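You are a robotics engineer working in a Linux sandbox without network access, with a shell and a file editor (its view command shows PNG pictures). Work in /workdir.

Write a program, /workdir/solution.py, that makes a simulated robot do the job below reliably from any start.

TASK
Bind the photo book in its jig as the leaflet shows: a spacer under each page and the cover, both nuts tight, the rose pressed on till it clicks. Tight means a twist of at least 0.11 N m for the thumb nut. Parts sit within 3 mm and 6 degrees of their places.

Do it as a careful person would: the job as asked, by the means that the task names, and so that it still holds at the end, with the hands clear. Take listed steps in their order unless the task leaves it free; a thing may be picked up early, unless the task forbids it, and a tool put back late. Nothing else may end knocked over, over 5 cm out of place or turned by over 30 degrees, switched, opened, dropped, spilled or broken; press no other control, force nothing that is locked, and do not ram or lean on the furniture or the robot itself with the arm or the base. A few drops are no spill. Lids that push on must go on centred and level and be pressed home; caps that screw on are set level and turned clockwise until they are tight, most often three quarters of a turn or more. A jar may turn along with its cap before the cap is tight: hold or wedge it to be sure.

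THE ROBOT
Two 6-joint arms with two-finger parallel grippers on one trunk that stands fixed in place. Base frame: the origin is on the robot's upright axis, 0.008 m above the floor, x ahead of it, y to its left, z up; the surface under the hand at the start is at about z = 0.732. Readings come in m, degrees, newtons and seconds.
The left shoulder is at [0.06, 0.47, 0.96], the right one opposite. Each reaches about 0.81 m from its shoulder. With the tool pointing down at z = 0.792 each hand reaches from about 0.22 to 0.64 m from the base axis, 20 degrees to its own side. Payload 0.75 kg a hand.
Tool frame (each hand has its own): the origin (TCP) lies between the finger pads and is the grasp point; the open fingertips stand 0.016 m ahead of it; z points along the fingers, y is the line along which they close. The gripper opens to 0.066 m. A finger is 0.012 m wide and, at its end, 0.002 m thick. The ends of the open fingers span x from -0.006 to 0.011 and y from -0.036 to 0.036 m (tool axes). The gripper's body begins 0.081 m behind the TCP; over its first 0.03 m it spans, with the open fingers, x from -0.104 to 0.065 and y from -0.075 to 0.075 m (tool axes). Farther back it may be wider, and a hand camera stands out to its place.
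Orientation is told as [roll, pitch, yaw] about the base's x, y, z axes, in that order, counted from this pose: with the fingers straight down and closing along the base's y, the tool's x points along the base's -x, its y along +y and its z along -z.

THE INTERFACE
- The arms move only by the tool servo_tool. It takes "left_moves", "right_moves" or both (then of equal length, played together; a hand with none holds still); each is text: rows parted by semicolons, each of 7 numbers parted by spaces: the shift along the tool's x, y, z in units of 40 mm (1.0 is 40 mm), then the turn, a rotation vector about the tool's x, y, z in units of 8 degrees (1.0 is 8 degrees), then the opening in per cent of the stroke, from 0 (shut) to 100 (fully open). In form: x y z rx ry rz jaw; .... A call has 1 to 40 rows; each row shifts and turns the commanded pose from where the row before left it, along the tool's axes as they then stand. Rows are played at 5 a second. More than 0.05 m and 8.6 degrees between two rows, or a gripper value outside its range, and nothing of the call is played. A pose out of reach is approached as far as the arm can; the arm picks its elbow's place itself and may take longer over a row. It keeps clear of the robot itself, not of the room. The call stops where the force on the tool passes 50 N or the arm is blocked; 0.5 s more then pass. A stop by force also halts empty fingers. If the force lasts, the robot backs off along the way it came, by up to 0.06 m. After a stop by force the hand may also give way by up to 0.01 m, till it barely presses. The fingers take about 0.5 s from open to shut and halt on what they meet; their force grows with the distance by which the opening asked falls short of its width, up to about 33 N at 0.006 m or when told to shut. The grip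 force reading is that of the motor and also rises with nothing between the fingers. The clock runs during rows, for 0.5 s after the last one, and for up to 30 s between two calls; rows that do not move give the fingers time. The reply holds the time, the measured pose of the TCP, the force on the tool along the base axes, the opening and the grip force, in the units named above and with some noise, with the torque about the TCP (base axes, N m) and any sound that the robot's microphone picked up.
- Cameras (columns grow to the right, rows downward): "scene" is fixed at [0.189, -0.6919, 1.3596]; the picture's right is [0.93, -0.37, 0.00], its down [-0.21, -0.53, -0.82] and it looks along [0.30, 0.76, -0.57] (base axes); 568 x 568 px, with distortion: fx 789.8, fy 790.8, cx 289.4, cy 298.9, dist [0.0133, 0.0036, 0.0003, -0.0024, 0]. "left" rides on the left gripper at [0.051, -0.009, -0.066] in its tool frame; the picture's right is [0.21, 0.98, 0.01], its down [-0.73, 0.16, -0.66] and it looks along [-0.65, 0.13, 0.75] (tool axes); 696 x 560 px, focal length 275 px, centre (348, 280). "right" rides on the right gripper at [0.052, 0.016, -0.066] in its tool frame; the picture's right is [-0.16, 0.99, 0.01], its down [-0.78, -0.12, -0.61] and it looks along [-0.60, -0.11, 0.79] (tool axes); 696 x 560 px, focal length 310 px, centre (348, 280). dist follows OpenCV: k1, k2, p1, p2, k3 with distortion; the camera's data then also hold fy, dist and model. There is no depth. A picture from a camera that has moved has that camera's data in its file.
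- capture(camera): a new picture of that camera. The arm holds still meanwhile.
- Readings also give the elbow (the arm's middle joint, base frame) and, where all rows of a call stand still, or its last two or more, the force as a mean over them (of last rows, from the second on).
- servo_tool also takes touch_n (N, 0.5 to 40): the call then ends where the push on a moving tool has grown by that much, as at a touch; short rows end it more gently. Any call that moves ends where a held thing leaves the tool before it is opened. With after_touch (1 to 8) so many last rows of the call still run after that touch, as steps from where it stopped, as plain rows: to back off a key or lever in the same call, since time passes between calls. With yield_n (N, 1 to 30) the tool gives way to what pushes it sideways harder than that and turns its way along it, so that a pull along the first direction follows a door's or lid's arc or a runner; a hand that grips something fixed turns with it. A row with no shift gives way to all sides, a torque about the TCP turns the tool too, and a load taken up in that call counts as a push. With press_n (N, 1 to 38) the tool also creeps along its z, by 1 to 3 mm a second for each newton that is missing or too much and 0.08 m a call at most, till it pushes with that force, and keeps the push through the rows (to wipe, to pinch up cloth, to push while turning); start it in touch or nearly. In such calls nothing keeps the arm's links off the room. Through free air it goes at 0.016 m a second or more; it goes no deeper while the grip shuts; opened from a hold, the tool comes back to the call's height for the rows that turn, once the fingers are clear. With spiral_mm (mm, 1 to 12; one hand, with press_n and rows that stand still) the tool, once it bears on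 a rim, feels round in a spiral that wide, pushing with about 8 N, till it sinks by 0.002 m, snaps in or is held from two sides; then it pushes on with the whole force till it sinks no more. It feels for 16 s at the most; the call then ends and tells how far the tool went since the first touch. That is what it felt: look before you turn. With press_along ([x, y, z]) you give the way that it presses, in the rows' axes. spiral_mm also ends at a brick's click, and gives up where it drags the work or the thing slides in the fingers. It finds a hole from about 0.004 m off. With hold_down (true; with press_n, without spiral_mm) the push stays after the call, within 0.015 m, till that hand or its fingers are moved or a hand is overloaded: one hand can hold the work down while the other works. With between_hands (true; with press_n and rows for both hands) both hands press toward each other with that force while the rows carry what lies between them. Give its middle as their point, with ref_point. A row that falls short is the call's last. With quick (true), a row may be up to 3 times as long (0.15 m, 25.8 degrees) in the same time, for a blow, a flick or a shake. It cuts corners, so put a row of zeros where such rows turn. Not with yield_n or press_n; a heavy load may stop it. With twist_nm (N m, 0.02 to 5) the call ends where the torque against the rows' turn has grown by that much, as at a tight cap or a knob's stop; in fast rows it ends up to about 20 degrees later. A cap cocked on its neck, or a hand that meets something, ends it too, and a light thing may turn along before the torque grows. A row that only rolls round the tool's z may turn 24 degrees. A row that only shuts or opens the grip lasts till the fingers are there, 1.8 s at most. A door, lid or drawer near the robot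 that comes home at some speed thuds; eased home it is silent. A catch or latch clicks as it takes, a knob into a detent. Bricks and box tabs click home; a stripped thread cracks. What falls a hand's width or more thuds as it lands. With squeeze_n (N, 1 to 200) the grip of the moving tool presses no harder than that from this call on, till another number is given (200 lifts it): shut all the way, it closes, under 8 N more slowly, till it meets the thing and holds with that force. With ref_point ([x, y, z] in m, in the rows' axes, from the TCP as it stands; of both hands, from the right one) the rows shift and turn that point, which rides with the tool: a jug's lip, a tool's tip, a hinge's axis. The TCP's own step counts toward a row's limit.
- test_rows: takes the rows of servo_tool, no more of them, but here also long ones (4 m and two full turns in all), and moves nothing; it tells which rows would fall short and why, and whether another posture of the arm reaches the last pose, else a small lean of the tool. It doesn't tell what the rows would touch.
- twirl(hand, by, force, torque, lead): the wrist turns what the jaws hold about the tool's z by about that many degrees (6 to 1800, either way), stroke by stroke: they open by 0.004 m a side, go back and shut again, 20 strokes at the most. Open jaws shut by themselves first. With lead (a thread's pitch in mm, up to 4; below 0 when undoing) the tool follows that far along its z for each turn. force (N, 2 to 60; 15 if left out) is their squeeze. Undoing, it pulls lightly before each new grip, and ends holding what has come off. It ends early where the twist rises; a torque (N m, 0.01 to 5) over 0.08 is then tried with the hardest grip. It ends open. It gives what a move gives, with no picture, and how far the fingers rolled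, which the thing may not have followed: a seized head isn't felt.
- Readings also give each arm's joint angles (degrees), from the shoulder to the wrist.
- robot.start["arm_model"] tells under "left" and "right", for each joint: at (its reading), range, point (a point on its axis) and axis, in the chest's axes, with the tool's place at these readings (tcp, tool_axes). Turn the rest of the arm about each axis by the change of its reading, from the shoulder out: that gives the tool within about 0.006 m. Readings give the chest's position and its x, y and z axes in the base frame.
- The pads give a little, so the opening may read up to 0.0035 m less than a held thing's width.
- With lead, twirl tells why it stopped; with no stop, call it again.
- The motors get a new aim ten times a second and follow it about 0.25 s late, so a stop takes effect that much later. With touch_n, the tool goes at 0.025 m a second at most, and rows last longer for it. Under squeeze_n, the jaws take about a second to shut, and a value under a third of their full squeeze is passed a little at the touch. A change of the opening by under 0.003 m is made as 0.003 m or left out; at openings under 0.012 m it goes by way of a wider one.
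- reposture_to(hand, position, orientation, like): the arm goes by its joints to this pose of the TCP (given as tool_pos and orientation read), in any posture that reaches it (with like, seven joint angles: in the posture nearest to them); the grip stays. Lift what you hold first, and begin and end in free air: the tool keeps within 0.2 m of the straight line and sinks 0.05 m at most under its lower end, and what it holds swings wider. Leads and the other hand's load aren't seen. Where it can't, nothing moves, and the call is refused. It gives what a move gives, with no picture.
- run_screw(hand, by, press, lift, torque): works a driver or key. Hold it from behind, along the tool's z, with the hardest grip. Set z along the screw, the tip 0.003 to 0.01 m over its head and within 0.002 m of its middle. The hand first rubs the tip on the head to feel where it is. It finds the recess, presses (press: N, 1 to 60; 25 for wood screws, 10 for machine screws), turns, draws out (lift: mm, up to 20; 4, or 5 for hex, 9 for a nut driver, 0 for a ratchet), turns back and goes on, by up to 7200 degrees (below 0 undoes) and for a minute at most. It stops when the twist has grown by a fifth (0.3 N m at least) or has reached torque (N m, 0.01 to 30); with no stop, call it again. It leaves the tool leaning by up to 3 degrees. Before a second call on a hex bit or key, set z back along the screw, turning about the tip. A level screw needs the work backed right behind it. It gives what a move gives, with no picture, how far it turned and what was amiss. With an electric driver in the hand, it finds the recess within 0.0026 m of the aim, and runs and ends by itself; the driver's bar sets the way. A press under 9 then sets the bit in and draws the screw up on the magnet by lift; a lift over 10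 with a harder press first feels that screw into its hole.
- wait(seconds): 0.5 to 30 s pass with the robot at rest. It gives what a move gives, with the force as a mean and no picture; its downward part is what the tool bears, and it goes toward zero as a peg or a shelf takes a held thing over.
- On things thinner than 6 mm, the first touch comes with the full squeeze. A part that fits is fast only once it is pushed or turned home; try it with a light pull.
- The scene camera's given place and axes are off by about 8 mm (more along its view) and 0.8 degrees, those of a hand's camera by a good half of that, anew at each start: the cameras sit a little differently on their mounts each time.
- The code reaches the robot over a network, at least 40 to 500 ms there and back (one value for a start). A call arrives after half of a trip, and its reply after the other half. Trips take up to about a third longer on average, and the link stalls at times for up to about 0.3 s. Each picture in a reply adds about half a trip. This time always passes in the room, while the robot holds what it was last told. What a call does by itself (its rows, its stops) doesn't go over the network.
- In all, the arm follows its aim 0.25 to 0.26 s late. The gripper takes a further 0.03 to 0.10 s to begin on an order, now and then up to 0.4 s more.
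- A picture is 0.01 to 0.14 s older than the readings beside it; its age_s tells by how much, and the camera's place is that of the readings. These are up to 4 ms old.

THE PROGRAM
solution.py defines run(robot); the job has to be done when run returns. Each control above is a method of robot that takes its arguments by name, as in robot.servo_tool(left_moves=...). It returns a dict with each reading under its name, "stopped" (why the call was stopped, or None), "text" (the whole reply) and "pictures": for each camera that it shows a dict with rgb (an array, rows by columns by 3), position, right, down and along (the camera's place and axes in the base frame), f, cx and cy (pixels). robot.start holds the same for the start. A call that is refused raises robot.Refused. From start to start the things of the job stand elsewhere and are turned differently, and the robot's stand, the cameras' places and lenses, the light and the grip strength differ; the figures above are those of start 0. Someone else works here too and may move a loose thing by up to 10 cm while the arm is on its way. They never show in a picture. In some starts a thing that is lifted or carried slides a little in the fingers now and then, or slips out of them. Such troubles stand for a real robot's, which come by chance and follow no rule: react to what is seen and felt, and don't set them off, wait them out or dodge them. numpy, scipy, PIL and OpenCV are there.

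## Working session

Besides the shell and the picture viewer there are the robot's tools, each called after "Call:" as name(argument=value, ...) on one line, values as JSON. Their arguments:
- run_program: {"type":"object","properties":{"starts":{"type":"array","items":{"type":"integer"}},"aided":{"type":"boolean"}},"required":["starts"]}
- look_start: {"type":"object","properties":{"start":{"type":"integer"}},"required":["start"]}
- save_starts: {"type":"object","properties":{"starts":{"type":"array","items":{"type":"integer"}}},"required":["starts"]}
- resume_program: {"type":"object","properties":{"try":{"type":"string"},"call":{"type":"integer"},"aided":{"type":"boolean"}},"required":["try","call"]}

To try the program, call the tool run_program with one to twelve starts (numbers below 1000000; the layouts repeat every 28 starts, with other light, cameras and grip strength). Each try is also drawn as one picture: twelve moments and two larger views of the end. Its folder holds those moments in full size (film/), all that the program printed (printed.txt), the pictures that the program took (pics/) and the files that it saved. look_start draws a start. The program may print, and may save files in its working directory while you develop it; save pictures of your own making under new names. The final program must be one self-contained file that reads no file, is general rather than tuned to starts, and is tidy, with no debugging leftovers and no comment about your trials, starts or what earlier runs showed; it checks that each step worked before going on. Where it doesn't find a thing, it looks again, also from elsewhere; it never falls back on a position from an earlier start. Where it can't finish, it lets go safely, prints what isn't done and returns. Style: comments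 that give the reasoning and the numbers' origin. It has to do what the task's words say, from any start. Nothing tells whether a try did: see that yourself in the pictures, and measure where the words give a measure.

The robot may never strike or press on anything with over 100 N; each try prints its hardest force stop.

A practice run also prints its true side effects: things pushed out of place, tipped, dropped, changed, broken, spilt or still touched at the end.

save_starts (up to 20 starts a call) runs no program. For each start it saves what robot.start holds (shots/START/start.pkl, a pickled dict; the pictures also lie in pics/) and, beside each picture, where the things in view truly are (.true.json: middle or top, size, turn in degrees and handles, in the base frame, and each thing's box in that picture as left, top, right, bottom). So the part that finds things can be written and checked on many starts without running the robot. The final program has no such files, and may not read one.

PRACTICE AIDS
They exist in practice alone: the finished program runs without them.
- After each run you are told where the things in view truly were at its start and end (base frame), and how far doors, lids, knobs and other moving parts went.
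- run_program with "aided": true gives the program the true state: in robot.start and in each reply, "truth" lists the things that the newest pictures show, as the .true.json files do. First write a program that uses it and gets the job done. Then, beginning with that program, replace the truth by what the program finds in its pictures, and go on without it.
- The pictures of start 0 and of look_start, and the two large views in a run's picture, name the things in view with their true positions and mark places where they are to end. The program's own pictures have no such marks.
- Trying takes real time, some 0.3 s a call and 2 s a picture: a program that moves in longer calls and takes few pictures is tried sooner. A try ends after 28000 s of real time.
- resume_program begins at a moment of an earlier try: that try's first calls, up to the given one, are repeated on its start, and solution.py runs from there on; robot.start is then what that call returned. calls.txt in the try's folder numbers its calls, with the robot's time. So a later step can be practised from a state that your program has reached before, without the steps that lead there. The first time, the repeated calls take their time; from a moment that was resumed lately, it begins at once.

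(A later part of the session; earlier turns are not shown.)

```bash
cd /workdir && wc -l src/*.py && cat build.sh && cat src/a_kin.py src/d_arm.py
```

```text
  180 src/a_kin.py
  168 src/b_view.py
  126 src/c_fit.py
  240 src/d_arm.py
   37 src/e_survey.py
   40 src/f_parts.py
  163 src/g_seek.py
  243 src/h_plan.py
  251 src/i_hand.py
   46 src/j_leaf.py
   92 src/k_job.py
 1586 total
#!/bin/bash
# build.sh [extra files]
cd /workdir; cat src/*.py "$@" > solution.py; python -m py_compile solution.py
"""Binds the photo book: five spacers, four pages, the cover, two nuts and the rose.

The holes are only about a millimetre wider than the posts, while the arms' readings are
off by millimetres and degrees. So the program first looks round with both hand cameras and
works out, from the pictures alone, the joints' zero errors and the cameras' true mounts.
From then on every part is measured by fitting its edges to close pictures: on its rest, in
the fingers, and again on the book.

Lengths are in metres and angles in radians unless a name or a comment says otherwise.
A pose is a 4 x 4 matrix.
"""
from itertools import permutations

import cv2
import numpy as np
from scipy import fft, ndimage, sparse
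from scipy.spatial import ConvexHull
from scipy.spatial.transform import Rotation

MM = 0.001
DEG = np.pi / 180
UP = np.array([0.0, 0.0, 1.0])


class Trouble(Exception):
    """A step did not work; the caller looks again and tries anew."""


# ------------------------------------------------------------------------------- poses

def rot(vector):
    return cv2.Rodrigues(np.asarray(vector, float))[0]


def rx(a):
    return rot([a, 0, 0])


def ry(a):
    return rot([0, a, 0])


def rz(a):
    return rot([0, 0, a])


def turn_of(R):
    return Rotation.from_matrix(R).as_rotvec()


def pose(p=(0, 0, 0), R=np.eye(3)):
    T = np.eye(4)
    T[:3, :3], T[:3, 3] = R, p
    return T


def inv(T):
    return pose(-T[:3, 3] @ T[:3, :3], T[:3, :3].T)


def put(T, points):
    """Points of T's own frame, told in the frame that T is told in."""
    return np.asarray(points) @ T[:3, :3].T + T[:3, 3]


def nudged(T, step):
    """T shifted by step[:3] and turned about its own origin by step[3:6]."""
    return pose(T[:3, 3] + step[:3], rot(step[3:6]) @ T[:3, :3])


def gap(A, B):
    """The step that takes pose A to pose B."""
    return np.r_[B[:3, 3] - A[:3, 3], turn_of(B[:3, :3] @ A[:3, :3].T)]


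def raised(T, height):
    return pose(UP * height) @ T


def heading(T):
    return np.arctan2(T[1, 0], T[0, 0])


def lean(T):
    return np.arccos(np.clip(T[2, 2], -1, 1))


def levelled(T):
    return pose(T[:3, 3], rz(heading(T)))


def wrap(angle):
    return (angle + np.pi) % (2 * np.pi) - np.pi


def norm(v):
    return np.linalg.norm(v, axis=-1)


# -------------------------------------------------------------------------- kinematics

class Chain:
    """One arm: waist, shoulder, elbow and a wrist whose three axes meet in a point."""

    KINK = np.arctan2(0.06, 0.30)       # the upper arm's bend, as arm_model's points show it
    FLANGE = ry(90 * DEG)

    def __init__(self, start, side):
        model = start["arm_model"][side]
        chest = pose(start["chest position"], np.array(start["chest axes"]).T)
        points = put(chest, model["point"])
        self.first = chest @ pose(model["tcp"], rot(turn_of(np.array(model["tool_axes"]).T)))
        self.shoulder = points[1]
        self.upper = norm(points[3] - points[1])
        self.fore = norm(points[5] - points[3])
        self.hand = norm(self.first[:3, 3] - points[5])
        self.given_mount = inv(self.first) @ given_pose(start["pictures"][side])
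        # Six joint zero errors, the camera mount's error, the sag of shoulder, elbow and
        # wrist under the arm's own weight, and a shift of the whole arm.
        self.errors = np.zeros(18)

    def links(self, q):
        """A point on each joint's axis, the axes, and the tool's pose."""
        waist = rz(q[0])
        elbow = self.shoulder + (waist @ ry(q[1] + self.KINK))[:, 2] * self.upper
        fore = waist @ ry(q[1] + q[2] - 90 * DEG) @ rx(q[3])
        wrist = elbow + fore[:, 0] * self.fore
        R = fore @ ry(q[4]) @ rx(q[5]) @ self.FLANGE
        points = np.array([self.shoulder, self.shoulder, elbow, wrist, wrist, wrist])
        axes = np.array([UP, waist[:, 1], waist[:, 1], fore[:, 0], fore[:, 1], R[:, 2]])
        return points, axes, pose(wrist + R[:, 2] * self.hand, R)

    def forward(self, q):
        return self.links(q)[2]

    def jacobian(self, q):
        points, axes, T = self.links(q)
        return np.c_[np.cross(axes, T[:3, 3] - points), axes].T

    def backward(self, T):
        """Joint angles (elbow up, wrist bent down) for a tool pose, or for an array of them.

        A pose beyond reach gives a stretched elbow, which is outside the ranges in use.
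        """
        w = T[..., :3, 3] - T[..., :3, 2] * self.hand - self.shoulder
        c = np.clip((norm(w) ** 2 - self.upper ** 2 - self.fore ** 2) / (2 * self.upper * self.fore), -1, 1)
        bend = np.arccos(c)
        q0 = np.arctan2(w[..., 1], w[..., 0])
        q1 = (np.arctan2(norm(w[..., :2]), w[..., 2]) - self.KINK
              - np.arctan2(self.fore * np.sin(bend), self.upper + self.fore * c))
        q2 = bend + self.KINK
        fore = Rotation.from_euler("ZY", np.stack([q0, q1 + q2 - 90 * DEG], -1).reshape(-1, 2))
        M = fore.inv().as_matrix().reshape(w.shape + (3,)) @ T[..., :3, :3] @ self.FLANGE.T
        return np.stack([q0, q1, q2, np.arctan2(M[..., 1, 0], -M[..., 2, 0]),
                         np.arccos(np.clip(M[..., 0, 0], -1, 1)), np.arctan2(M[..., 0, 1], M[..., 0, 2])], -1)

    def misreading(self, q, errors):
        """True joint angles less those read: zero errors, and sag by the hand's lever."""
        points, axes, T = self.links(q)
        arm = T[:3, 3] - T[:3, 2] * self.hand / 2 - points
        lever = arm[:, 0] * axes[:, 1] - arm[:, 1] * axes[:, 0]
        return errors[:6] + lever * errors[[12, 12, 13, 14, 14, 14]]

    def tool(self, q, errors=None):
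        """Where the tool truly is when the joints read q."""
        errors = self.errors if errors is None else errors
        return pose(errors[15:]) @ self.forward(q + self.misreading(q, errors))

    def mount(self, errors=None):
        return nudged(self.given_mount, (self.errors if errors is None else errors)[6:12])

    def camera(self, q, errors=None):
        return self.tool(q, errors) @ self.mount(errors)

    def reading(self, T, like=None):
        """What the joints read when the tool truly is at T. Many poses share the sag of posture like."""
        q = self.backward(pose(-self.errors[15:]) @ T)
        return q - self.misreading(q - self.errors[:6] if like is None else like, self.errors)


# ------------------------------------------------------------------------------ motion

DOWN = np.diag([-1.0, 1.0, -1.0])       # the tool's axes at roll = pitch = yaw = 0
STROKE = 66 * MM
ROUNDING = np.array([0.03 * MM] * 3 + [0.03 * DEG] * 3)     # readings come in 0.1 mm and 0.1 degrees
# Joint ranges, a little inside arm_model's, and clear of the stretched elbow and wrist.
LOWEST = np.array([-150, -40, 24, -150, 12, -172]) * DEG
HIGHEST = np.array([150, 69, 150, 150, 122, 172]) * DEG

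# The gripper's outermost points in the tool's frame: motor housing, rail and camera.
BODY = np.array([[x, y * s, z] for s in (1, -1) for x, y, z in (
    (-98, 21, -95), (-108, 21, -120), (-65, 21, -90), (-35, 75, -75), (20, 75, -75), (70, 28, -66))]) * MM
TIPS = np.array([[-1.7, 0, 16.2], [8.1, 0, 16.2]]) * MM     # the corners of a fingertip
BEAM_FRONT, BEAM_TOP = 0.18, 0.89       # the beam under the shoulders, as test_rows shows it


def tool_axes(yaw, tilt):
    """Fingers down, then leant about the line they close along; tilt > 0 raises the camera."""
    return rz(yaw) @ DOWN @ ry(tilt)


def room(q):
    """How far a posture is from the nearest end of a joint's range; below 0 it is past it."""
    return np.minimum(q - LOWEST, HIGHEST - q).min(-1)


class Slack:
    """Kalman filter for the play between each joint's aim and its reading.

    Friction holds a soft joint still until its aim is some way off: (aim - reading) lies in
    a band, and at the band's edge while the joint turns. At the shoulder that band is worth
    2 cm of height. A motor's torque tells where in the band its joint stands. The state is
    the bands' middles, their half widths, the chance error of the pose last commanded, and
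    the places in the bands where the torques read zero, six numbers each.
    """

    # Figures of this type of arm, from sweeping each joint to and fro.
    SCATTER = np.array([0.44 * MM] * 3 + [0.18 * DEG] * 3)          # its repeatability
    HALF = np.array([0.16, 0.88, 0.38, 0.14, 0.2, 0.14]) * DEG
    SOFT = np.array([0, 0.27, 0.35, 1.2, 0.64, 0]) * DEG            # per N m
    TORQUE_DOUBT = np.array([9, 0.1, 0.06, 0.02, 0.045, 9]) * DEG   # waist and roll drown in noise

    def __init__(self):
        self.x = np.r_[np.zeros(6), self.HALF, np.zeros(12)]
        self.P = np.diag(np.r_[1.5 * self.HALF, 0.2 * self.HALF, self.SCATTER, 0.3 * self.HALF] ** 2)

    def age(self, travel, kept):
        """The bands drift as the posture changes (rad); a move keeps a share of the chance error."""
        keep = np.r_[np.ones(12), kept, np.ones(6)]
        drift = np.r_[self.HALF * [0.1, 0.3, 0.3, 0.3, 0.5, 0.3], self.HALF * 0.05, np.zeros(6), self.HALF * 0.05]
        fresh = travel * drift ** 2 + (1 - keep ** 2) * np.tile(self.SCATTER, 4) ** 2
        self.x *= keep
        self.P = self.P * np.outer(keep, keep) + np.diag(fresh)

    def learn(self, lag, ways, torques, to_joints):
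        """ways is 1 or -1 for each joint that was last dragged forward or back, else 0."""
        one, none = np.eye(6), np.zeros((6, 6))
        rounding = (to_joints * ROUNDING) @ (to_joints * ROUNDING).T
        self.weigh(np.c_[one, none, to_joints, one], lag - self.SOFT * torques, rounding + np.diag(self.TORQUE_DOUBT ** 2))
        place = (lag - self.x[:6] - to_joints @ self.x[12:18]) / self.x[6:12]
        ways = np.where(abs(place) > 1, np.sign(place), ways)
        used = (ways * place > 0.6) | ((ways != 0) & (self.SOFT == 0))
        doubt = rounding + np.diag((0.3 * np.minimum(self.HALF, 0.3 * DEG)) ** 2)
        self.weigh(np.c_[one, np.diag(ways), to_joints, none][used], lag[used], doubt[used][:, used])
        self.x[6:12] = np.maximum(self.x[6:12], 0.4 * self.HALF)

    def weigh(self, H, measured, doubt):
        S = H @ self.P @ H.T + doubt
        gain = np.linalg.solve(S, H @ self.P).T
        self.x += gain @ (measured - H @ self.x)
        self.P -= gain @ S @ gain.T


class Arm:
    """Moves one arm so that its readings, not its commands, arrive where they should."""

    def __init__(self, robot, side):
        self.robot, self.side = robot, side
        self.sign = 1 if side == "left" else -1
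        self.chain = Chain(robot.start, side)
        self.slack, self.dice, self.heard = Slack(), np.random.default_rng(0), ""
        self.read(robot.start)
        self.command, self.jaw = self.chain.forward(self.q), self.opening
        self.leaflet = np.array([-1, 0, 0, 1.0])        # its plane, once that has been seen

    def read(self, reply):
        axes = Rotation.from_euler("xyz", reply[self.side + "_orientation"], degrees=True).as_matrix()
        self.q = self.chain.backward(pose(reply[self.side + "_tool_pos"], axes @ DOWN))
        self.opening = reply[self.side + "_opening"]
        self.heard += str(reply.get("heard", ""))
        self.reply = reply
        if "heard" in reply: log('  HEARD',reply['heard'],reply['t']) #DBG

    @property
    def T(self):
        return self.chain.tool(self.q)

    @property
    def aim(self):
        return self.chain.backward(self.command)

    def torques(self):
        """The motors' torques. The torque reading shows the wrist's; the force then gives the rest."""
        J = self.chain.jacobian(self.q)
        force, wrist = -np.array(self.reply[self.side + "_contact_force"]), -J[3:, 3:].T @ self.reply[self.side + "_torque"]
        return J.T @ np.r_[force, np.linalg.solve(J[3:, 3:].T, wrist - J[:3, 3:].T @ force)]

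    def play(self, poses):
        """Sends commanded poses as rows, which the robot takes to 0.1 mm and 0.01 degrees."""
        rows = []
        for T in poses:
            step = gap(self.command, T)
            for left in range(1 + int(max(norm(step[:3]) / (44 * MM), norm(step[3:]) / (8 * DEG))), 0, -1):
                move = inv(self.command) @ T
                shift = np.round(move[:3, 3] / left / MM, 1)
                turn = np.round(turn_of(move[:3, :3]) / left / DEG, 2)
                self.command = self.command @ pose(shift * MM, rot(turn * DEG))
                numbers = [*shift / 40, *turn / 8, np.clip(100 * self.jaw / STROKE, 0, 100)]
                rows.append(" ".join(f"{n:.5f}" for n in numbers))
        for first in range(0, len(rows), 40):
            moves = {self.side + "_moves": ";".join(rows[first:first + 40])}
            self.read(self.robot.servo_tool(**moves))
            if self.reply["stopped"] or "out of reach" in self.reply["text"]:
                self.command = self.chain.forward(self.q)       # the robot starts anew from here
                raise Trouble(f"the {self.side} arm stopped short: {self.reply['stopped'] or 'out of reach'}")

    def follow(self, path, learn=True):
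        """Leads the readings along a path of postures, each aim ahead by its joint's play."""
        # Every row scatters anew, which shakes a slow joint ahead by about that scatter.
        to_joints = np.linalg.inv(self.chain.jacobian(path[-1]))
        shaken = np.minimum(norm(to_joints * Slack.SCATTER), 0.6 * self.slack.x[6:12])
        middle, half = self.slack.x[:6], self.slack.x[6:12] - shaken
        first, last, lag, ways, poses = self.q, self.q, middle, np.zeros(6), []
        for q in path:
            turning = abs(q - last) > 0.05 * DEG
            ways = np.where(turning, np.sign(q - last), ways)
            lag = np.where(turning, middle + ways * half, lag)
            last = np.where(turning, q, last)
            poses.append(self.chain.forward(q + lag))
        self.slack.age(norm((last - first)[:3]) + norm((last - first)[3:]) / 4, np.zeros(6))
        self.play(poses + poses[-1:])
        if learn:
            self.slack.learn(self.aim - self.q, ways * (Slack.SOFT > 0), self.torques(), to_joints)

    def posture(self, T):
        q = self.chain.reading(T)
        if room(q) < -1 * DEG:
            raise Trouble(f"a pose is out of the {self.side} arm's reach")
        return q

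    def travel(self, T):
        """Goes a long way to a true pose, turning about the vertical so that a held part stays level."""
        here, q = self.T, self.posture(T)
        R = T[:3, :3] @ here[:3, :3].T
        unwound = (q - self.q) @ [1, 0, 0, -0.5, 0, -1]     # the way round that the wrist's range allows
        yaw = unwound + wrap(np.arctan2(R[1, 0] - R[0, 1], R[0, 0] + R[1, 1]) - unwound)
        step = np.r_[T[:3, 3] - here[:3, 3], turn_of(rz(-yaw) @ R)]
        home = ([0.25, 0.35 * self.sign, 0] - (here[:3, 3] + T[:3, 3]) / 2) * [1, 1, 0]
        # The way bows toward the arm's own corner until it is in reach and clear of the walls.
        for bow in np.arange(0, 1.05, 0.1):
            rows = max((norm(step[:3]) + 2 * bow * norm(home)) / (25 * MM), np.max(abs(q - self.q)) / (5 * DEG))
            poses = [nudged(nudged(here, s * step), np.r_[bow * np.sin(np.pi * s) * home, UP * s * yaw]) for s in eased(rows)]
            path = np.array([self.chain.reading(P) for P in poses])
            margins = [(room(path) / DEG, 0), (self.from_walls(np.array(poses)) / (4 * MM), 6)]
            if all(m.min() > min(m[0], m[-1], enough) - 0.5 for m, enough in margins):
                break
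        self.follow(path)

    def from_walls(self, T):
        """How far the gripper is from the leaflet and from the robot's own beam, for one pose or many."""
        points = np.r_[BODY, TIPS] @ T[..., :3, :3].swapaxes(-1, -2) + T[..., None, :3, 3]
        beam = np.maximum(points[..., 0] - BEAM_FRONT, points[..., 2] - BEAM_TOP)
        return np.minimum(beam, points @ self.leaflet[:3] + self.leaflet[3]).min(-1)

    def glide(self, T, learn=True):
        """Goes straight to a true pose, to a millimetre or two."""
        here, step = self.T, gap(self.T, T)
        shares = eased(max(norm(step[:3]) / (8 * MM), norm(step[3:]) / (4 * DEG)))
        self.follow([self.posture(nudged(here, s * step)) for s in shares], learn)

    def nudge(self, T, learn=True):
        """One small correction toward a true pose.

        It only shifts the command, since a turn would add its own scatter. Shifts are tried
        on many likely versions of the joints' play, and the one that does best is sent.
        """
        J = self.chain.jacobian(self.q)
        to_joints, wanted = np.linalg.inv(J), gap(self.T, T)
        self.slack.age(0.01, np.repeat([0.45, 0.995], 3))
        x = self.dice.multivariate_normal(np.zeros(24), self.slack.P, 40, check_valid="ignore")
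        x = self.slack.x + np.r_[x, -x]
        pull = self.aim - self.q - x[:, :6] - x[:, 12:18] @ to_joints.T
        weights = np.array([1, 1, 0.4, 15 * MM, 15 * MM, 35 * MM])     # a turn counts by its lever
        best = self.dice.normal(size=(20, 3)) * [4 * MM, 4 * MM, 10 * MM] + wanted[:3]
        for _ in range(6):
            shifts = self.dice.multivariate_normal(best.mean(0), 2 * np.cov(best.T), 250, check_valid="ignore")
            drive = pull + (shifts @ to_joints[:, :3].T)[:, None]
            moved = drive - np.clip(drive, -x[:, 6:12], x[:, 6:12])
            best = shifts[np.argsort(np.sum(((moved @ J.T - wanted) * weights) ** 2, (1, 2)))[:20]]
        before = self.q
        self.play([nudged(self.command, np.r_[best[0], 0, 0, 0])] * 2)
        if learn:
            dragged = abs(self.q - before) > 0.02 * DEG + 4.5 * norm(to_joints * ROUNDING)
            self.slack.learn(self.aim - self.q, np.sign(self.q - before) * dragged, self.torques(), to_joints)

    def home_in(self, T, within, points=((0, 0, 0),), tries=12, height=1.5 * MM):
        """Nudges until these points of the tool's frame are that near their places, seen from above."""
        for count in range(tries + 1):
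            miss = put(self.T, points) - put(T, points)
            if norm(miss[:, :2]).max() < within and abs(miss[:, 2].mean()) < height:
                log('      home',count,gap(T,self.T)/U) #DBG
                return True
            if count % 4 == 1 and norm(gap(self.T, T)[3:]) > 0.9 * DEG:
                self.glide(T)
            elif count < tries:
                self.nudge(T)
        log('      nohome',gap(T,self.T)/U) #DBG
        return False

    def bear_down(self, q, force):
        """Pushes straight down at posture q. Each joint gets just its share, or the hand would slide outward."""
        torques = -force * self.chain.jacobian(q)[2]
        lag = self.slack.x[:6] + np.clip(torques / 0.2, -1, 1) * self.slack.x[6:12] + Slack.SOFT * torques
        self.play([self.chain.forward(q + lag)] * 2)

    def set_jaw(self, width):
        self.jaw = min(width, STROKE)
        self.play([self.command])

    def look(self):
        reply = self.robot.capture(camera=self.side)
        self.heard += str(reply.get("heard", ""))
        return View(self.chain, reply["pictures"][self.side], self.opening)


def eased(rows):
    """Shares of a move, from above 0 to 1, that begin and end slowly so that nothing swings over."""
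    return (1 - np.cos(np.linspace(0, np.pi, 6 + int(rows))[1:])) / 2
```

```bash
cd /workdir && cat src/e_survey.py src/f_parts.py src/g_seek.py
```

```text
# ------------------------------------------------------------------------------ survey

# Looks for the calibration: the spot looked at (x, and y toward the arm's own side), the
# hand's yaw and tilt in degrees, and the camera's height. They turn every wrist joint widely,
# which tells the errors apart, and together they cover the bench.
LOOKS = [(0.42, 0.05, 20, 5, 0.32), (0.45, 0.18, -10, 10, 0.28), (0.45, 0.05, -50, 25, 0.20),
         (0.50, 0.10, -105, 25, 0.26), (0.36, 0.05, -90, 5, 0.18), (0.33, 0.20, 20, 25, 0.26),
         (0.42, 0.05, 50, 0, 0.18), (0.42, 0.15, 100, 25, 0.20), (0.35, 0.05, 150, 5, 0.20),
         (0.50, 0.15, 170, 25, 0.24)]


def park(arm):
    rest = pose([0.3, 0.45 * arm.sign, 1.0], DOWN)
    if norm(gap(arm.T, rest)[:3]) > 0.05:
        arm.travel(rest)


def look_at(arm, x, y, yaw, tilt, height, farthest=0.47):
    """A picture of a spot from above. The hand stays short of x = farthest, where the leaflet may stand."""
    R = tool_axes(-arm.sign * yaw * DEG, tilt * DEG)
    sight = R @ [-0.3, 0, 1]
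    p = [x, y, TABLE_GUESS + 0.01] + sight * height / sight[2] - R @ arm.chain.given_mount[:3, 3]
    p[0] = np.clip(p[0], 0.2, farthest)
    inward = ([0.25, 0.35 * arm.sign, 0] - p) * [1, 1, 0]
    poses = [pose(p + share * inward, R) for share in np.arange(0, 1, 0.03)]
    arm.travel(max(poses, key=lambda T: min(room(arm.chain.reading(T)), 5 * DEG)))
    return arm.look()


def survey(arms):
    views = []
    for arm, other in (arms, arms[::-1]):
        park(other)
        views += [look_at(arm, x, y * arm.sign, *rest) for x, y, *rest in LOOKS]
    return views


# ------------------------------------------------------------------------------- parts

# The kit's nominal sizes in mm, measured from close pictures; its true scale is fitted.
# A flat part's frame lies in its top face, x along its length, y toward its holes.
HOLE_X, HOLE_Y, POST_TOP = 36, 20, 44.2
PEG_Y, PEG_HEIGHT = -8.05, 5
PETALS, PETALS_Z = 11.4, -4.5           # from any side the blossom looks as large as a disc of this radius
SIDES = (1, -1)
BOARD = (0, 0, 55, 29, -3, 0, 0)
PHOTO_FRAME = [(0, -10, 45, 15, 0, 4, 0)] + [(21.7 * s, -10, 19.05, 10.9, 4.05, 4.05, 1) for s in SIDES]
HOLES = [(HOLE_X * s, HOLE_Y, 2.9, 0, 0, 0) for s in SIDES]
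POSTS = [(HOLE_X * s, HOLE_Y, r, low, top, 0) for s in SIDES for r, low, top in ((2.5, 0, 41), (1.5, POST_TOP, POST_TOP))]
SHAPES = {
    "page": Shape([BOARD] + PHOTO_FRAME, HOLES),
    "back": Shape([BOARD] + PHOTO_FRAME, POSTS),
    "cover": Shape([BOARD] + [(33.1 * s, -9.35, 15.4, 13.8, 0, 0, -1) for s in SIDES]
                   + [(x * s, -9.4, 6.35, 11.8, 0, 0, 1) for s in SIDES for x in (25.95, 40.2)], HOLES),
    "spacer": Shape([(0, 0, 55, 8, -4, 0, -1)], [(HOLE_X * s, 0, 3, 0, 0, 0) for s in SIDES]),
    "nut": Shape([], [(0, 0, 9.35, -12, 0, 0), (0, 0, 2.55, 0, 0, 0)]),
    "rose": Shape([], [(0, 0, PETALS, PETALS_Z, PETALS_Z, -1)]),
}
JIG = Shape([(55 * s, 28 * t, 14, 14, -3, 2.8, 0) for s in SIDES for t in SIDES])
WIDTH = {"page": 58, "cover": 58, "spacer": 16, "nut": 18.7, "rose": 20.6}
THICKNESS = {"page": 3, "cover": 3, "spacer": 4, "nut": 12, "rose": 16}
ROUND = {"nut": 3.9, "rose": 1.7}       # how far short of their seats these stay when merely set on
HUES = {"pink": 342, "blue": 211, "yellow": 41, "green": 133}       # of the pages' frames, in degrees


class Part:
    """A part and where it was last seen. A page goes by its colour, any other part by its kind."""

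    def __init__(self, name, T):
        self.name, self.kind, self.T = name, kind_of(name), T
        self.lost, self.mishaps = False, 0


def kind_of(name):
    return "page" if name in HUES else name




# ----------------------------------------------------------------------------- seeking

def edge_field(rgb, usable, blur):
    """Each pixel's edge as a complex number: twice the normal's angle, and a length that
    nears 1 for any clear edge. Exposure and colour cast then hardly matter, and prints
    such as dots cancel out along a line."""
    image = np.sqrt(rgb.astype(np.float32) + 10)
    slope = cv2.Sobel(image, -1, 1, 0) + 1j * cv2.Sobel(image, -1, 0, 1)
    field = (slope ** 2).sum(-1) / ((abs(slope) ** 2).sum(-1) + 10) * cv2.erode(usable, np.ones((3, 3)))
    return cv2.GaussianBlur(np.dstack([field.real, field.imag]).astype(np.float32), (0, 0), blur)


def level_edges(view, grid):
    """A picture's edges on a level grid of 2 mm, and which cells it shows."""
    pixels = view.pixels(grid)
    seen = view.sees(pixels) & (norm(view.T[:3, 3] - grid) < 2.2 * (view.T[2, 3] - grid[0, 0, 2]))
    smooth = cv2.GaussianBlur(view.rgb, (0, 0), 0.7 * MM * view.f / (view.T[2, 3] - grid[0, 0, 2]))
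    field = edge_field(sample(smooth, pixels), seen.astype(np.uint8), 0.6)
    return field[..., 0] + 1j * field[..., 1], seen


def sightings(views, shape, scale, z, turns):
    """Level poses at height z where one picture by itself shows the shape, the best first."""
    size, step, found = 256, 2 * MM, []
    rows, stencils = shape.rows[(shape.rows[:, 10] >= 0) & (shape.rows[:, 2] < 5)], []
    for turn in turns:
        points, out = rows[:, :3] @ rz(turn).T * scale * MM / step, rows[:, 6:9] @ rz(turn).T
        stencil = np.zeros((size, size), np.complex64)
        np.add.at(stencil, tuple(points[:, :2].round().astype(int).T), (out[:, 1] + 1j * out[:, 0]) ** 2 / len(rows))
        stencils.append(np.conj(fft.fft2(stencil)))
    stencils = np.array(stencils)
    for view in views:
        low = view.T[:2, 3] - size * step / 2
        grid = level_grid(low, low + (size - 0.5) * step, step, z)
        match = fft.ifft2(fft.fft2(level_edges(view, grid)[0]) * stencils).real
        best = match.max(0) * np.all((grid[..., :2] > BENCH[0]) & (grid[..., :2] < BENCH[1]), -1)
        for i, j in np.argwhere((best == ndimage.maximum_filter(best, 9)) & (best > 0.25)):
            found.append((best[i, j], view.T[:3, 3], pose(grid[i, j], rz(turns[match[:, i, j].argmax()]))))
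    return sorted(found, key=lambda f: -f[0])


def settle(views, shape, T, scale, spread, ray):
    """Random search near T for the pose that suits all pictures; a Fit can finish from there.

    spread is along and about the part's axes; ray is a further doubt, along a line of sight.
    """
    dice = np.random.default_rng(0)
    steps = dice.normal(size=(400, 6)) * spread
    steps[:, :3] += dice.normal(size=(400, 1)) * (ray @ T[:3, :3])
    outlines = [shape.edges(put(inv(T), v.T[:3, 3]) / MM)[::1 + len(shape.rows) // 80] for v in views]
    for _ in range(9):
        R = T[:3, :3] @ Rotation.from_rotvec(steps[:, 3:]).as_matrix()
        score = np.zeros(len(steps))
        for view, rows in zip(views, outlines):
            at, ahead = (view.pixels((rows[:, :3] + d) @ R.swapaxes(1, 2) * scale * MM + put(T, steps[:, None, :3]))
                         for d in (0, rows[:, 3:6]))
            normal = (ahead - at) @ [1j, -1]
            normal /= abs(normal) + 1e-9
            score += ((sample(view.field, at) @ [1, -1j]) * normal ** 2).real.mean(1)
        best = steps[np.argsort(-score)[:25]]
        jitter = dice.multivariate_normal(np.zeros(6), 0.6 * np.cov(best.T), 175, check_valid="ignore")
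        steps = np.r_[best, np.tile(best, (7, 1)) + jitter]
    return T @ pose(best[0, :3], rot(best[0, 3:]))


def nearest(views, T, count=8):
    """The pictures that show a place best."""
    showing = [v for v in views if v.sees(v.pixels(T[None, :3, 3]))[0]]
    return sorted(showing, key=lambda v: norm(v.T[:3, 3] - T[:3, 3]))[:count]


def tint(views, kind, T, scale):
    """Hue (degrees), saturation and value of a part's top. A page's blank photos serve as white."""
    ring = np.array([rz(a)[:, 0] for a in range(12)]) * 6
    rim = np.array([[x, y, 4] for x in range(-40, 41, 10) for y in (-23, 3)])
    colours = []
    for view in views:
        pixels = view.pixels(put(T, (rim if kind == "page" else ring) * MM * scale))
        whites = view.pixels(put(T, np.r_[ring + [22, -10, 4], ring + [-22, -10, 4]] * MM * scale))
        if view.sees(pixels).any() and (kind != "page" or view.sees(whites).any()):
            white = np.median(sample(view.rgb, whites)[view.sees(whites)], 0) if kind == "page" else 255
            colours.append(np.median(sample(view.rgb, pixels)[view.sees(pixels)], 0) / (white + 1))
    return cv2.cvtColor(np.float32([[np.median(colours or [np.zeros(3)], 0)]]), cv2.COLOR_RGB2HSV)[0, 0]


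def name_by_colour(kind, hue, saturation, value):
    """The name of a part with this shape and colour, or None if the kit has no such part."""
    if kind == "page":
        return min(HUES, key=lambda name: abs(wrap((HUES[name] - hue) * DEG)))
    crimson = abs(wrap((hue + 10) * DEG)) < 25 * DEG and saturation > 0.55
    suits = {"cover": value > 0.4, "spacer": value < 0.55 and saturation < 0.45, "nut": not crimson, "rose": crimson}
    return kind if suits[kind] else None


def convinces(fit, kind, allowance=0):
    """Right fits reach 0.8 to 1 and wrong ones about 0.7; the rose's petals make a poor circle."""
    return fit.quality + allowance > (0.5 if kind == "rose" else 0.76)


def find(views, kind, scale, z, count, scale_doubt=1e-4):
    """Named fits of up to count parts of a kind that lie about at height z."""
    turns = [0] if kind in ROUND else np.arange(0, 180, 3) if kind == "spacer" else np.arange(0, 360, 4)
    roll = 30 if kind == "spacer" else 3            # a strip may lean on its long edge
    spread = np.array([3 * MM, 2 * MM, 2 * MM, roll * DEG, 4 * DEG, 2 * DEG])
    fits = []
    for _, eye, T in sightings(views, SHAPES[kind], scale, z, np.array(turns) * DEG)[:120]:
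        ray = (T[:3, 3] - eye) / norm(T[:3, 3] - eye)
        near = nearest(views, T)
        if len(near) < 2 or any(norm(np.cross(f.T[:3, 3] - eye, ray)) < 8 * MM for f in fits):
            continue
        T = settle(near, SHAPES[kind], T, scale, spread, ray * 7 * MM)
        fit = Fit(near, SHAPES[kind], T, scale, [5 * MM] * 3 + [6 * DEG] * 3 + [scale_doubt], (2, 1.5, 1, 0.7))
        fit.name = name_by_colour(kind, *tint(near, kind, fit.T, scale))
        if convinces(fit, kind) and fit.name and all(norm(f.T[:3, 3] - fit.T[:3, 3]) > 8 * MM for f in fits):
            fits.append(fit)
        if len(fits) == count:
            break
    return fits


class Blossom:
    """The rose's place near T, from the middle of its red patch: the petals' edges would mislead a Fit."""

    def __init__(self, views, T, scale, spread):
        step, radius, middle = 0.25 * MM, PETALS * MM * scale, put(T, UP * PETALS_Z * MM * scale)
        grid = put(T, level_grid([-0.025] * 2, [0.025] * 2, step, PETALS_Z * MM * scale))
        H, g, self.quality = T[:3, :3] @ np.diag((step / spread[:3]) ** 2) @ T[:3, :3].T, np.zeros(3), 0
        for view in views:
            pixels = view.pixels(grid)
            r, green, b = np.moveaxis(sample(view.rgb, pixels) + 8.0, -1, 0)
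            seen = view.sees(pixels)
            red = seen & (r > 1.6 * green) & (r > 1.5 * b) & (b > 0.7 * green)
            patches, count = ndimage.label(ndimage.binary_fill_holes(red))
            if count == 0:
                continue
            red = disc = patches == 1 + np.bincount(patches.ravel())[1:].argmax()
            for _ in range(30):         # what the fingers hide is taken to be as the disc has it
                centre = grid[red | (disc & ~seen)].mean(0)
                disc = norm(grid - centre) < radius
            agreement = (red & disc).sum() / (red | (disc & seen)).sum()
            if agreement > 0.7:
                sight = (centre - view.T[:3, 3]) / norm(centre - view.T[:3, 3])
                across = np.eye(3) - np.outer(sight, sight)
                H, g, self.quality = H + across, g + across @ (centre - middle), max(self.quality, agreement)
        self.T = pose(np.linalg.solve(H, g)) @ T


def refit(views, kind, T, scale, spread):
    """Fits a part near T; spread (mm and degrees, in its own axes) is how far off it is likely to be."""
    spread = np.array(spread) * np.repeat([MM, DEG], 3)
    if kind == "rose":
        return Blossom(views, T, scale, spread)
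    fit = Fit(views, SHAPES[kind], T, scale, [*spread, 1e-4], (2, 1.5, 1, 0.7))
    for wider in (1, 2.5):
        if fit.quality < 0.88:
            guess = settle(views, SHAPES[kind], T, scale, wider * spread, np.zeros(3))
            other = Fit(views, SHAPES[kind], guess, scale, [*spread, 1e-4], (2, 1.5, 1, 0.7))
            fit = other if other.quality > fit.quality + 0.04 else fit
    return fit
```

```bash
cd /workdir && cat src/h_plan.py
```

```text
# ---------------------------------------------------------------------------- planning

TILTS = np.arange(-10, 41, 5)           # beyond these the camera sees too little, or the housing is too low
NEVER = 1000                            # the cost of what cannot be done


def grip_pose(along, turn, tilt, depth):
    """The tool in a part's frame, with its fingertips' lower corner at that depth below the top."""
    R = tool_axes(turn, tilt)
    corners = TIPS @ R.T
    share = 0.5 - 0.42 * np.clip(tilt / (20 * DEG), -1, 1)      # a leaning pad touches near one corner
    touch = corners[0] + share * (corners[1] - corners[0])
    return pose([along - touch[0], -touch[1], -depth - corners[:, 2].min()], R)


def grips(kind, scale):
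    """The ways to hold a part, as tool poses in its frame, and what each costs.

    The first index runs over the turns under which the part looks the same. Best is a deep
    grip, near the middle, square to the part, and on a flat part tilted so that the camera is
    straight above it. Shallow and skewed grips gain a centimetre or two of reach.
    """
    mm = MM * scale
    if kind in ROUND:
        ways = [(grip_pose(0, 0, tilt * DEG, (THICKNESS[kind] - short) * mm), (tilt / 15) ** 2 + short - 2)
                for short in (2, 7) for tilt in TILTS[2:]]
    else:
        ways = [(grip_pose(back * np.cos(turn) * mm, turn + skew * DEG, tilt * DEG, (3.2 if kind == "spacer" else 2.8) * MM),
                 ((tilt - 20) / 13) ** 2 + ((back - 6) / 32) ** 4 + abs(skew))
                for turn in ([0] if kind == "spacer" else [0, np.pi]) for back in range(-50, 51, 10) for tilt in TILTS
                for skew in ((-12, 0, 12) if back >= 40 and tilt >= 20 and kind != "spacer" else [0])]
    twins = np.linspace(0, 2 * np.pi, 48 if kind in ROUND else 2 if kind == "spacer" else 1, endpoint=False)
    return np.array([pose(R=rz(a)) @ [G for G, _ in ways] for a in twins]), np.array([cost for _, cost in ways])


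def finger_points(opening):
    """Points on both fingers, which widen from the tip up (slopes traced from pictures)."""
    return np.array([[x, side * (opening / MM / 2 + out * (2.6 + 0.44 * h)), 16.2 - h]
                     for h in (0, 2, 4, 7, 11, 16, 23, 31, 40, 50, 60) for x in np.linspace(-1.7 - 0.38 * h, 8.1 + 0.2 * h, 4)
                     for out in (0, 1) for side in SIDES]) * MM


def reach_cost(arm, tools):
    """For an array of tool poses: each, and the pose at carrying height above it, has to be in reach."""
    like = arm.chain.backward(pose([0.45, 0.1 * arm.sign, TABLE_GUESS], DOWN))
    spare = np.minimum(*(room(arm.chain.reading(raised(tools, h), like)) for h in (0, 0.06))) / DEG
    cramped = np.maximum(25 - arm.from_walls(tools) / MM, 0) / 4
    return np.where(spare < 0, NEVER, np.maximum(7 - spare, 0) ** 2 / 8 + cramped ** 2)


class Bench:
    """What lies where, as far as it is known."""

    COUNTS = {"page": 4, "cover": 1, "spacer": 5, "nut": 2, "rose": 1}

    def __init__(self, views, marks):
        middle = marks[(abs(marks[:, 2] - TABLE_GUESS - 0.013) < 0.03) & (abs(marks[:, 1]) < 0.3)]
        boards = find(views, "page", 0.97, np.median(middle[:, 2]), 5, 0.03)
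        # The back board looks like a page, but for the posts that stand on it.
        posts = [Fit(nearest(views, b.T), Shape([], POSTS), b.T, b.scale, [1e-4] * 7, (1,)).quality for b in boards]
        if max(posts, default=0) < 0.65:
            raise Trouble("the back board with its posts was not found")
        self.book = levelled(boards[np.argmax(posts)].T)
        self.scale = np.median([b.scale for b in boards])
        self.mm = MM * self.scale
        self.table = self.book[2, 3] - 3 * self.mm
        self.bound, self.loose = [Part("back", self.book)], []
        for kind in self.COUNTS:
            self.update(views, kind)
        self.rests = [p.T for p in self.loose if WIDTH[p.kind] > 50 and lean(p.T) < 3 * DEG]
        self.map_mat(views)

    def at(self, x, y, z):
        """A pose in the book, from nominal mm."""
        return self.book @ pose(np.array([x, y, z]) * self.mm)

    @property
    def board(self):
        """The book's topmost board."""
        return [p for p in self.bound if p.kind in ("back", "page", "cover")][-1]

    @property
    def bare_posts(self):
        return SIDES[sum(p.kind == "nut" for p in self.bound):]

    def place(self, kind):
        """Where the next part of a kind comes to rest when it is set on."""
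        top = THICKNESS[kind] + ROUND.get(kind, 0)
        if kind == "rose":
            return levelled(self.board.T) @ pose(np.array([0, PEG_Y, top]) * self.mm)
        if kind == "nut":
            return self.at(HOLE_X * self.bare_posts[0], HOLE_Y, self.height + top)
        return self.at(0, HOLE_Y * (kind == "spacer"), self.height + top)

    def in_place(self, part):
        """The task allows 3 mm and 6 degrees."""
        goal = self.place(part.kind)
        turned = wrap(heading(part.T) - heading(goal))
        turned = 0 if part.kind in ROUND else np.sin(turned) if part.kind == "spacer" else turned
        return not part.lost and norm(gap(goal, part.T)[:3]) < 2.5 * MM and np.hypot(lean(part.T), turned) < 5 * DEG

    def shift_book(self, T):
        for part in self.bound:
            part.T = T @ inv(self.book) @ part.T
        self.book = T

    def update(self, views, kind, height=12 * MM):
        """Notes the loose parts of a kind that the pictures show."""
        for fit in find(views, kind, self.scale, self.table + height, self.COUNTS[kind] + (kind == "page")):
            def same(part):
                return WIDTH.get(part.kind, 58) == WIDTH[kind] and norm(part.T[:3, 3] - fit.T[:3, 3]) < 6 * MM
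            if not any(same(p) for p in self.bound):
                unique = self.COUNTS.get(fit.name, 1) == 1
                self.loose = [p for p in self.loose if not same(p) and not (unique and p.name == fit.name)]
                self.loose.append(Part(fit.name, self.stood(kind, fit.T)))

    def stood(self, kind, T):
        """A small round part shows its lean and height poorly; one that is nearly upright on the mat is so."""
        top = self.table + THICKNESS[kind] * self.mm
        if kind not in ROUND:
            return T
        return pose([T[0, 3], T[1, 3], top if abs(T[2, 3] - top) < 4 * MM else T[2, 3]])

    def map_mat(self, views):
        """How far each spot of the mat is from anything. The mat is the plain area round the jig."""
        self.grid = level_grid(*BENCH, 2 * MM, self.table)
        edges, seen = zip(*(level_edges(view, self.grid) for view in views))
        seen = np.sum(seen, 0)
        plain = (np.sum(np.abs(edges) > 0.45, 0) < 0.45 * seen) & (seen > 2)
        areas, _ = ndimage.label(ndimage.binary_opening(plain, iterations=3))
        round_jig = areas[(norm(self.grid - self.book[:3, 3]) < 0.14) & (areas > 0)]
        self.spare = ndimage.distance_transform_edt(np.isin(areas, round_jig)) * 2 * MM

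    def spots(self, part):
        """Poses in which a part can be put down: on bare mat, or a board on a rest that is free."""
        half = np.array([WIDTH[part.kind] if part.kind in ROUND else 110, WIDTH[part.kind]]) * self.mm / 2
        outline = np.array([[x * half[0], y * half[1], 0] for x in np.linspace(-1, 1, 13) for y in np.linspace(-1, 1, 7)])
        places = self.grid[::5, ::5][self.spare[::5, ::5] > max(half[1], 22 * MM)] + UP * THICKNESS[part.kind] * self.mm
        free = self.spare > 4 * MM
        others = [p for p in self.loose if p is not part]
        for other in others:
            free &= SHAPES[other.kind].distance(put(inv(other.T), self.grid) / self.mm) > 10
        found = []
        for turn in [0] if part.kind in ROUND else np.arange(0, 180 if part.kind == "spacer" else 360, 15) * DEG:
            cells = ((places[:, None] + outline @ rz(turn).T - self.grid[0, 0]) / (2 * MM))[..., :2]
            fits = ndimage.map_coordinates(free, np.moveaxis(cells, -1, 0), order=0).all(1)
            found += [pose(p, rz(turn)) for p in places[fits]]
        found = [found[i] for i in np.random.default_rng(0).permutation(len(found))[:500]]
        for T in self.rests if WIDTH[part.kind] > 50 else []:
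            if all(SHAPES[p.kind].distance(put(inv(p.T) @ T, outline) / self.mm).min() > 5 for p in others):
                found += [levelled(T), levelled(T) @ pose(R=rz(np.pi))]
        return np.reshape(found, (-1, 4, 4))

    def clearance(self, part, tools, at_book=False):
        """For an array of tool poses: the room (mm) between other things and a hand shut on the part."""
        things = [(SHAPES[p.kind], p.T) for p in self.loose + ([] if at_book else self.bound) if p is not part]
        things.append((JIG, self.book))
        fingers = finger_points(WIDTH[part.kind] * self.mm) @ tools[..., :3, :3].swapaxes(-1, -2) + tools[..., None, :3, 3]
        least = np.full(fingers.shape[:-1], 20.0)
        for shape, T in things:
            outline = put(T, shape.rows[:, :3] * self.mm)
            near = np.all((fingers > outline.min(0) - [0.02, 0.02, 1]) & (fingers < outline.max(0) + 0.02), -1)
            least[near] = np.minimum(least[near], shape.distance(put(inv(T), fingers[near]) / self.mm) * self.scale)
        # The body has to pass over the book, the rests (17 mm high with their boards) and,
        # farther out, the things of other jobs (up to 35 mm).
        tops = np.vstack([put(p.T, SHAPES[p.kind].rows[::3, :3] * self.mm) for p in self.bound[:1] + self.bound[-3:]])
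        tops = (tops - tools[..., None, :3, 3]) @ tools[..., :3, :3]
        faces = np.unique(ConvexHull(BODY).equations.round(5), axis=0)
        over_book = (tops @ faces[:, :3].T + faces[:, 3]).max(-1).min(-1) / MM - 2
        body = BODY @ tools[..., :3, :3].swapaxes(-1, -2) + tools[..., None, :3, 3]
        over_rest = (body[..., 2] - self.table) / MM - np.where(norm(body[..., :2] - self.book[:2, 3]) > 0.28, 35, 17)
        return np.min([least.min(-1), over_book, over_rest.min(-1)], 0)

    @property
    def height(self):
        """Of the stack on the back board, in nominal mm."""
        return sum(THICKNESS[p.kind] for p in self.bound[1:] if p.kind not in ROUND)


class Move:
    """The cheapest next move toward a goal: an arm, a grip, and where the part is to go.

    Often no single grip is in reach both at the part and at the book, as for a page that lies
    the wrong way round at the far side. Then the part is put down on the way, once or twice,
    and stop is True. Costs are tables over arms and grips.
    """

    STOP = 12           # what putting a part down is worth, against awkward grips

    def __init__(self, bench, arms, part, goal, dice):
        G, own = grips(part.kind, bench.scale)

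        def costs(T):
            table = np.array([reach_cost(arm, T @ G) for arm in arms])
            usable = table.min(0) < NEVER
            spare = bench.clearance(part, T @ G[usable], T is goal)
            table[:, usable] += np.where(spare < 2.5, NEVER, np.maximum(7 - spare, 0) ** 2 / 3)
            return table

        taking, leaving = costs(part.T), costs(goal)
        first = taking.min(1) + own + dice.random((len(arms), len(own))) * 2 * part.mishaps     # vary what failed
        last = leaving.min(1) + own
        total, self.to, self.stop = first + last, goal, False
        spots = bench.spots(part) if first.min() + self.STOP + 2 * last.min() < min(total.min(), NEVER) else []
        if len(spots):
            there = np.stack([reach_cost(arm, spots[:, None, None] @ G[::1 + len(G) // 12]).min(1) for arm in arms], 1) + own
            onward = self.STOP + (there + last).min((1, 2))
            last = np.minimum(last, (there + onward[:, None, None]).min(0))
            for k in np.argsort((first + there).min((1, 2)) + (there + last).min((1, 2)))[np.arange(12) ** 2 % len(spots)]:
                exact = costs(spots[k])
                via = first + exact.min(1) + own + self.STOP + (exact.min(1) + own + last).min()
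                if via.min() < total.min():
                    total, self.to, self.stop, leaving = via, spots[k], True, exact
        a, g = np.unravel_index(total.argmin(), total.shape)
        self.part, self.arm, self.cost = part, arms[a], total[a, g]
        self.grip = G[taking[a, :, g].argmin(), g]
        # Of the turns under which the part looks the same, the one that suits the arm there.
        self.twin = G[leaving[a, :, g].argmin(), g] @ inv(self.grip)


class Stroke:
    """How a nut on its post is turned: an arm, a grip, and the headings that a stroke runs between.

    An upright hand only rolls. For a far post it has to lean, and swings round the post as far
    as the arm reaches. It leans camera down, so that the wrist is in the middle of its range.
    """

    def __init__(self, bench, arms, nut):
        headings, ways = np.arange(0, 720, 5) * DEG, []
        for tilt in np.arange(0, 36, 5):
            grip = grip_pose(-TIPS[:, 0].mean() * (tilt == 0), 0, -tilt * DEG, 9 * bench.mm)
            tools = np.array([pose(nut.T[:3, 3], rz(h)) for h in headings]) @ grip
            for arm in arms:
                spare = room(np.array([arm.chain.reading(T) for T in tools]))
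                runs, _ = ndimage.label((spare > 2 * DEG) & (arm.from_walls(tools) > 15 * MM) & (bench.clearance(nut, tools) > 1.5))
                for run in ndimage.find_objects(runs):
                    last, first = headings[run][[0, -1]]
                    ways.append((300 * DEG / (first - last + DEG) + (tilt / 15) ** 2, arm, grip, first, last))
        cost, self.arm, self.grip, self.first, self.last = min(ways, key=lambda w: w[0], default=[NEVER] * 5)
        if cost > 20:
            raise Trouble("no arm reaches far enough to turn the nut")
```

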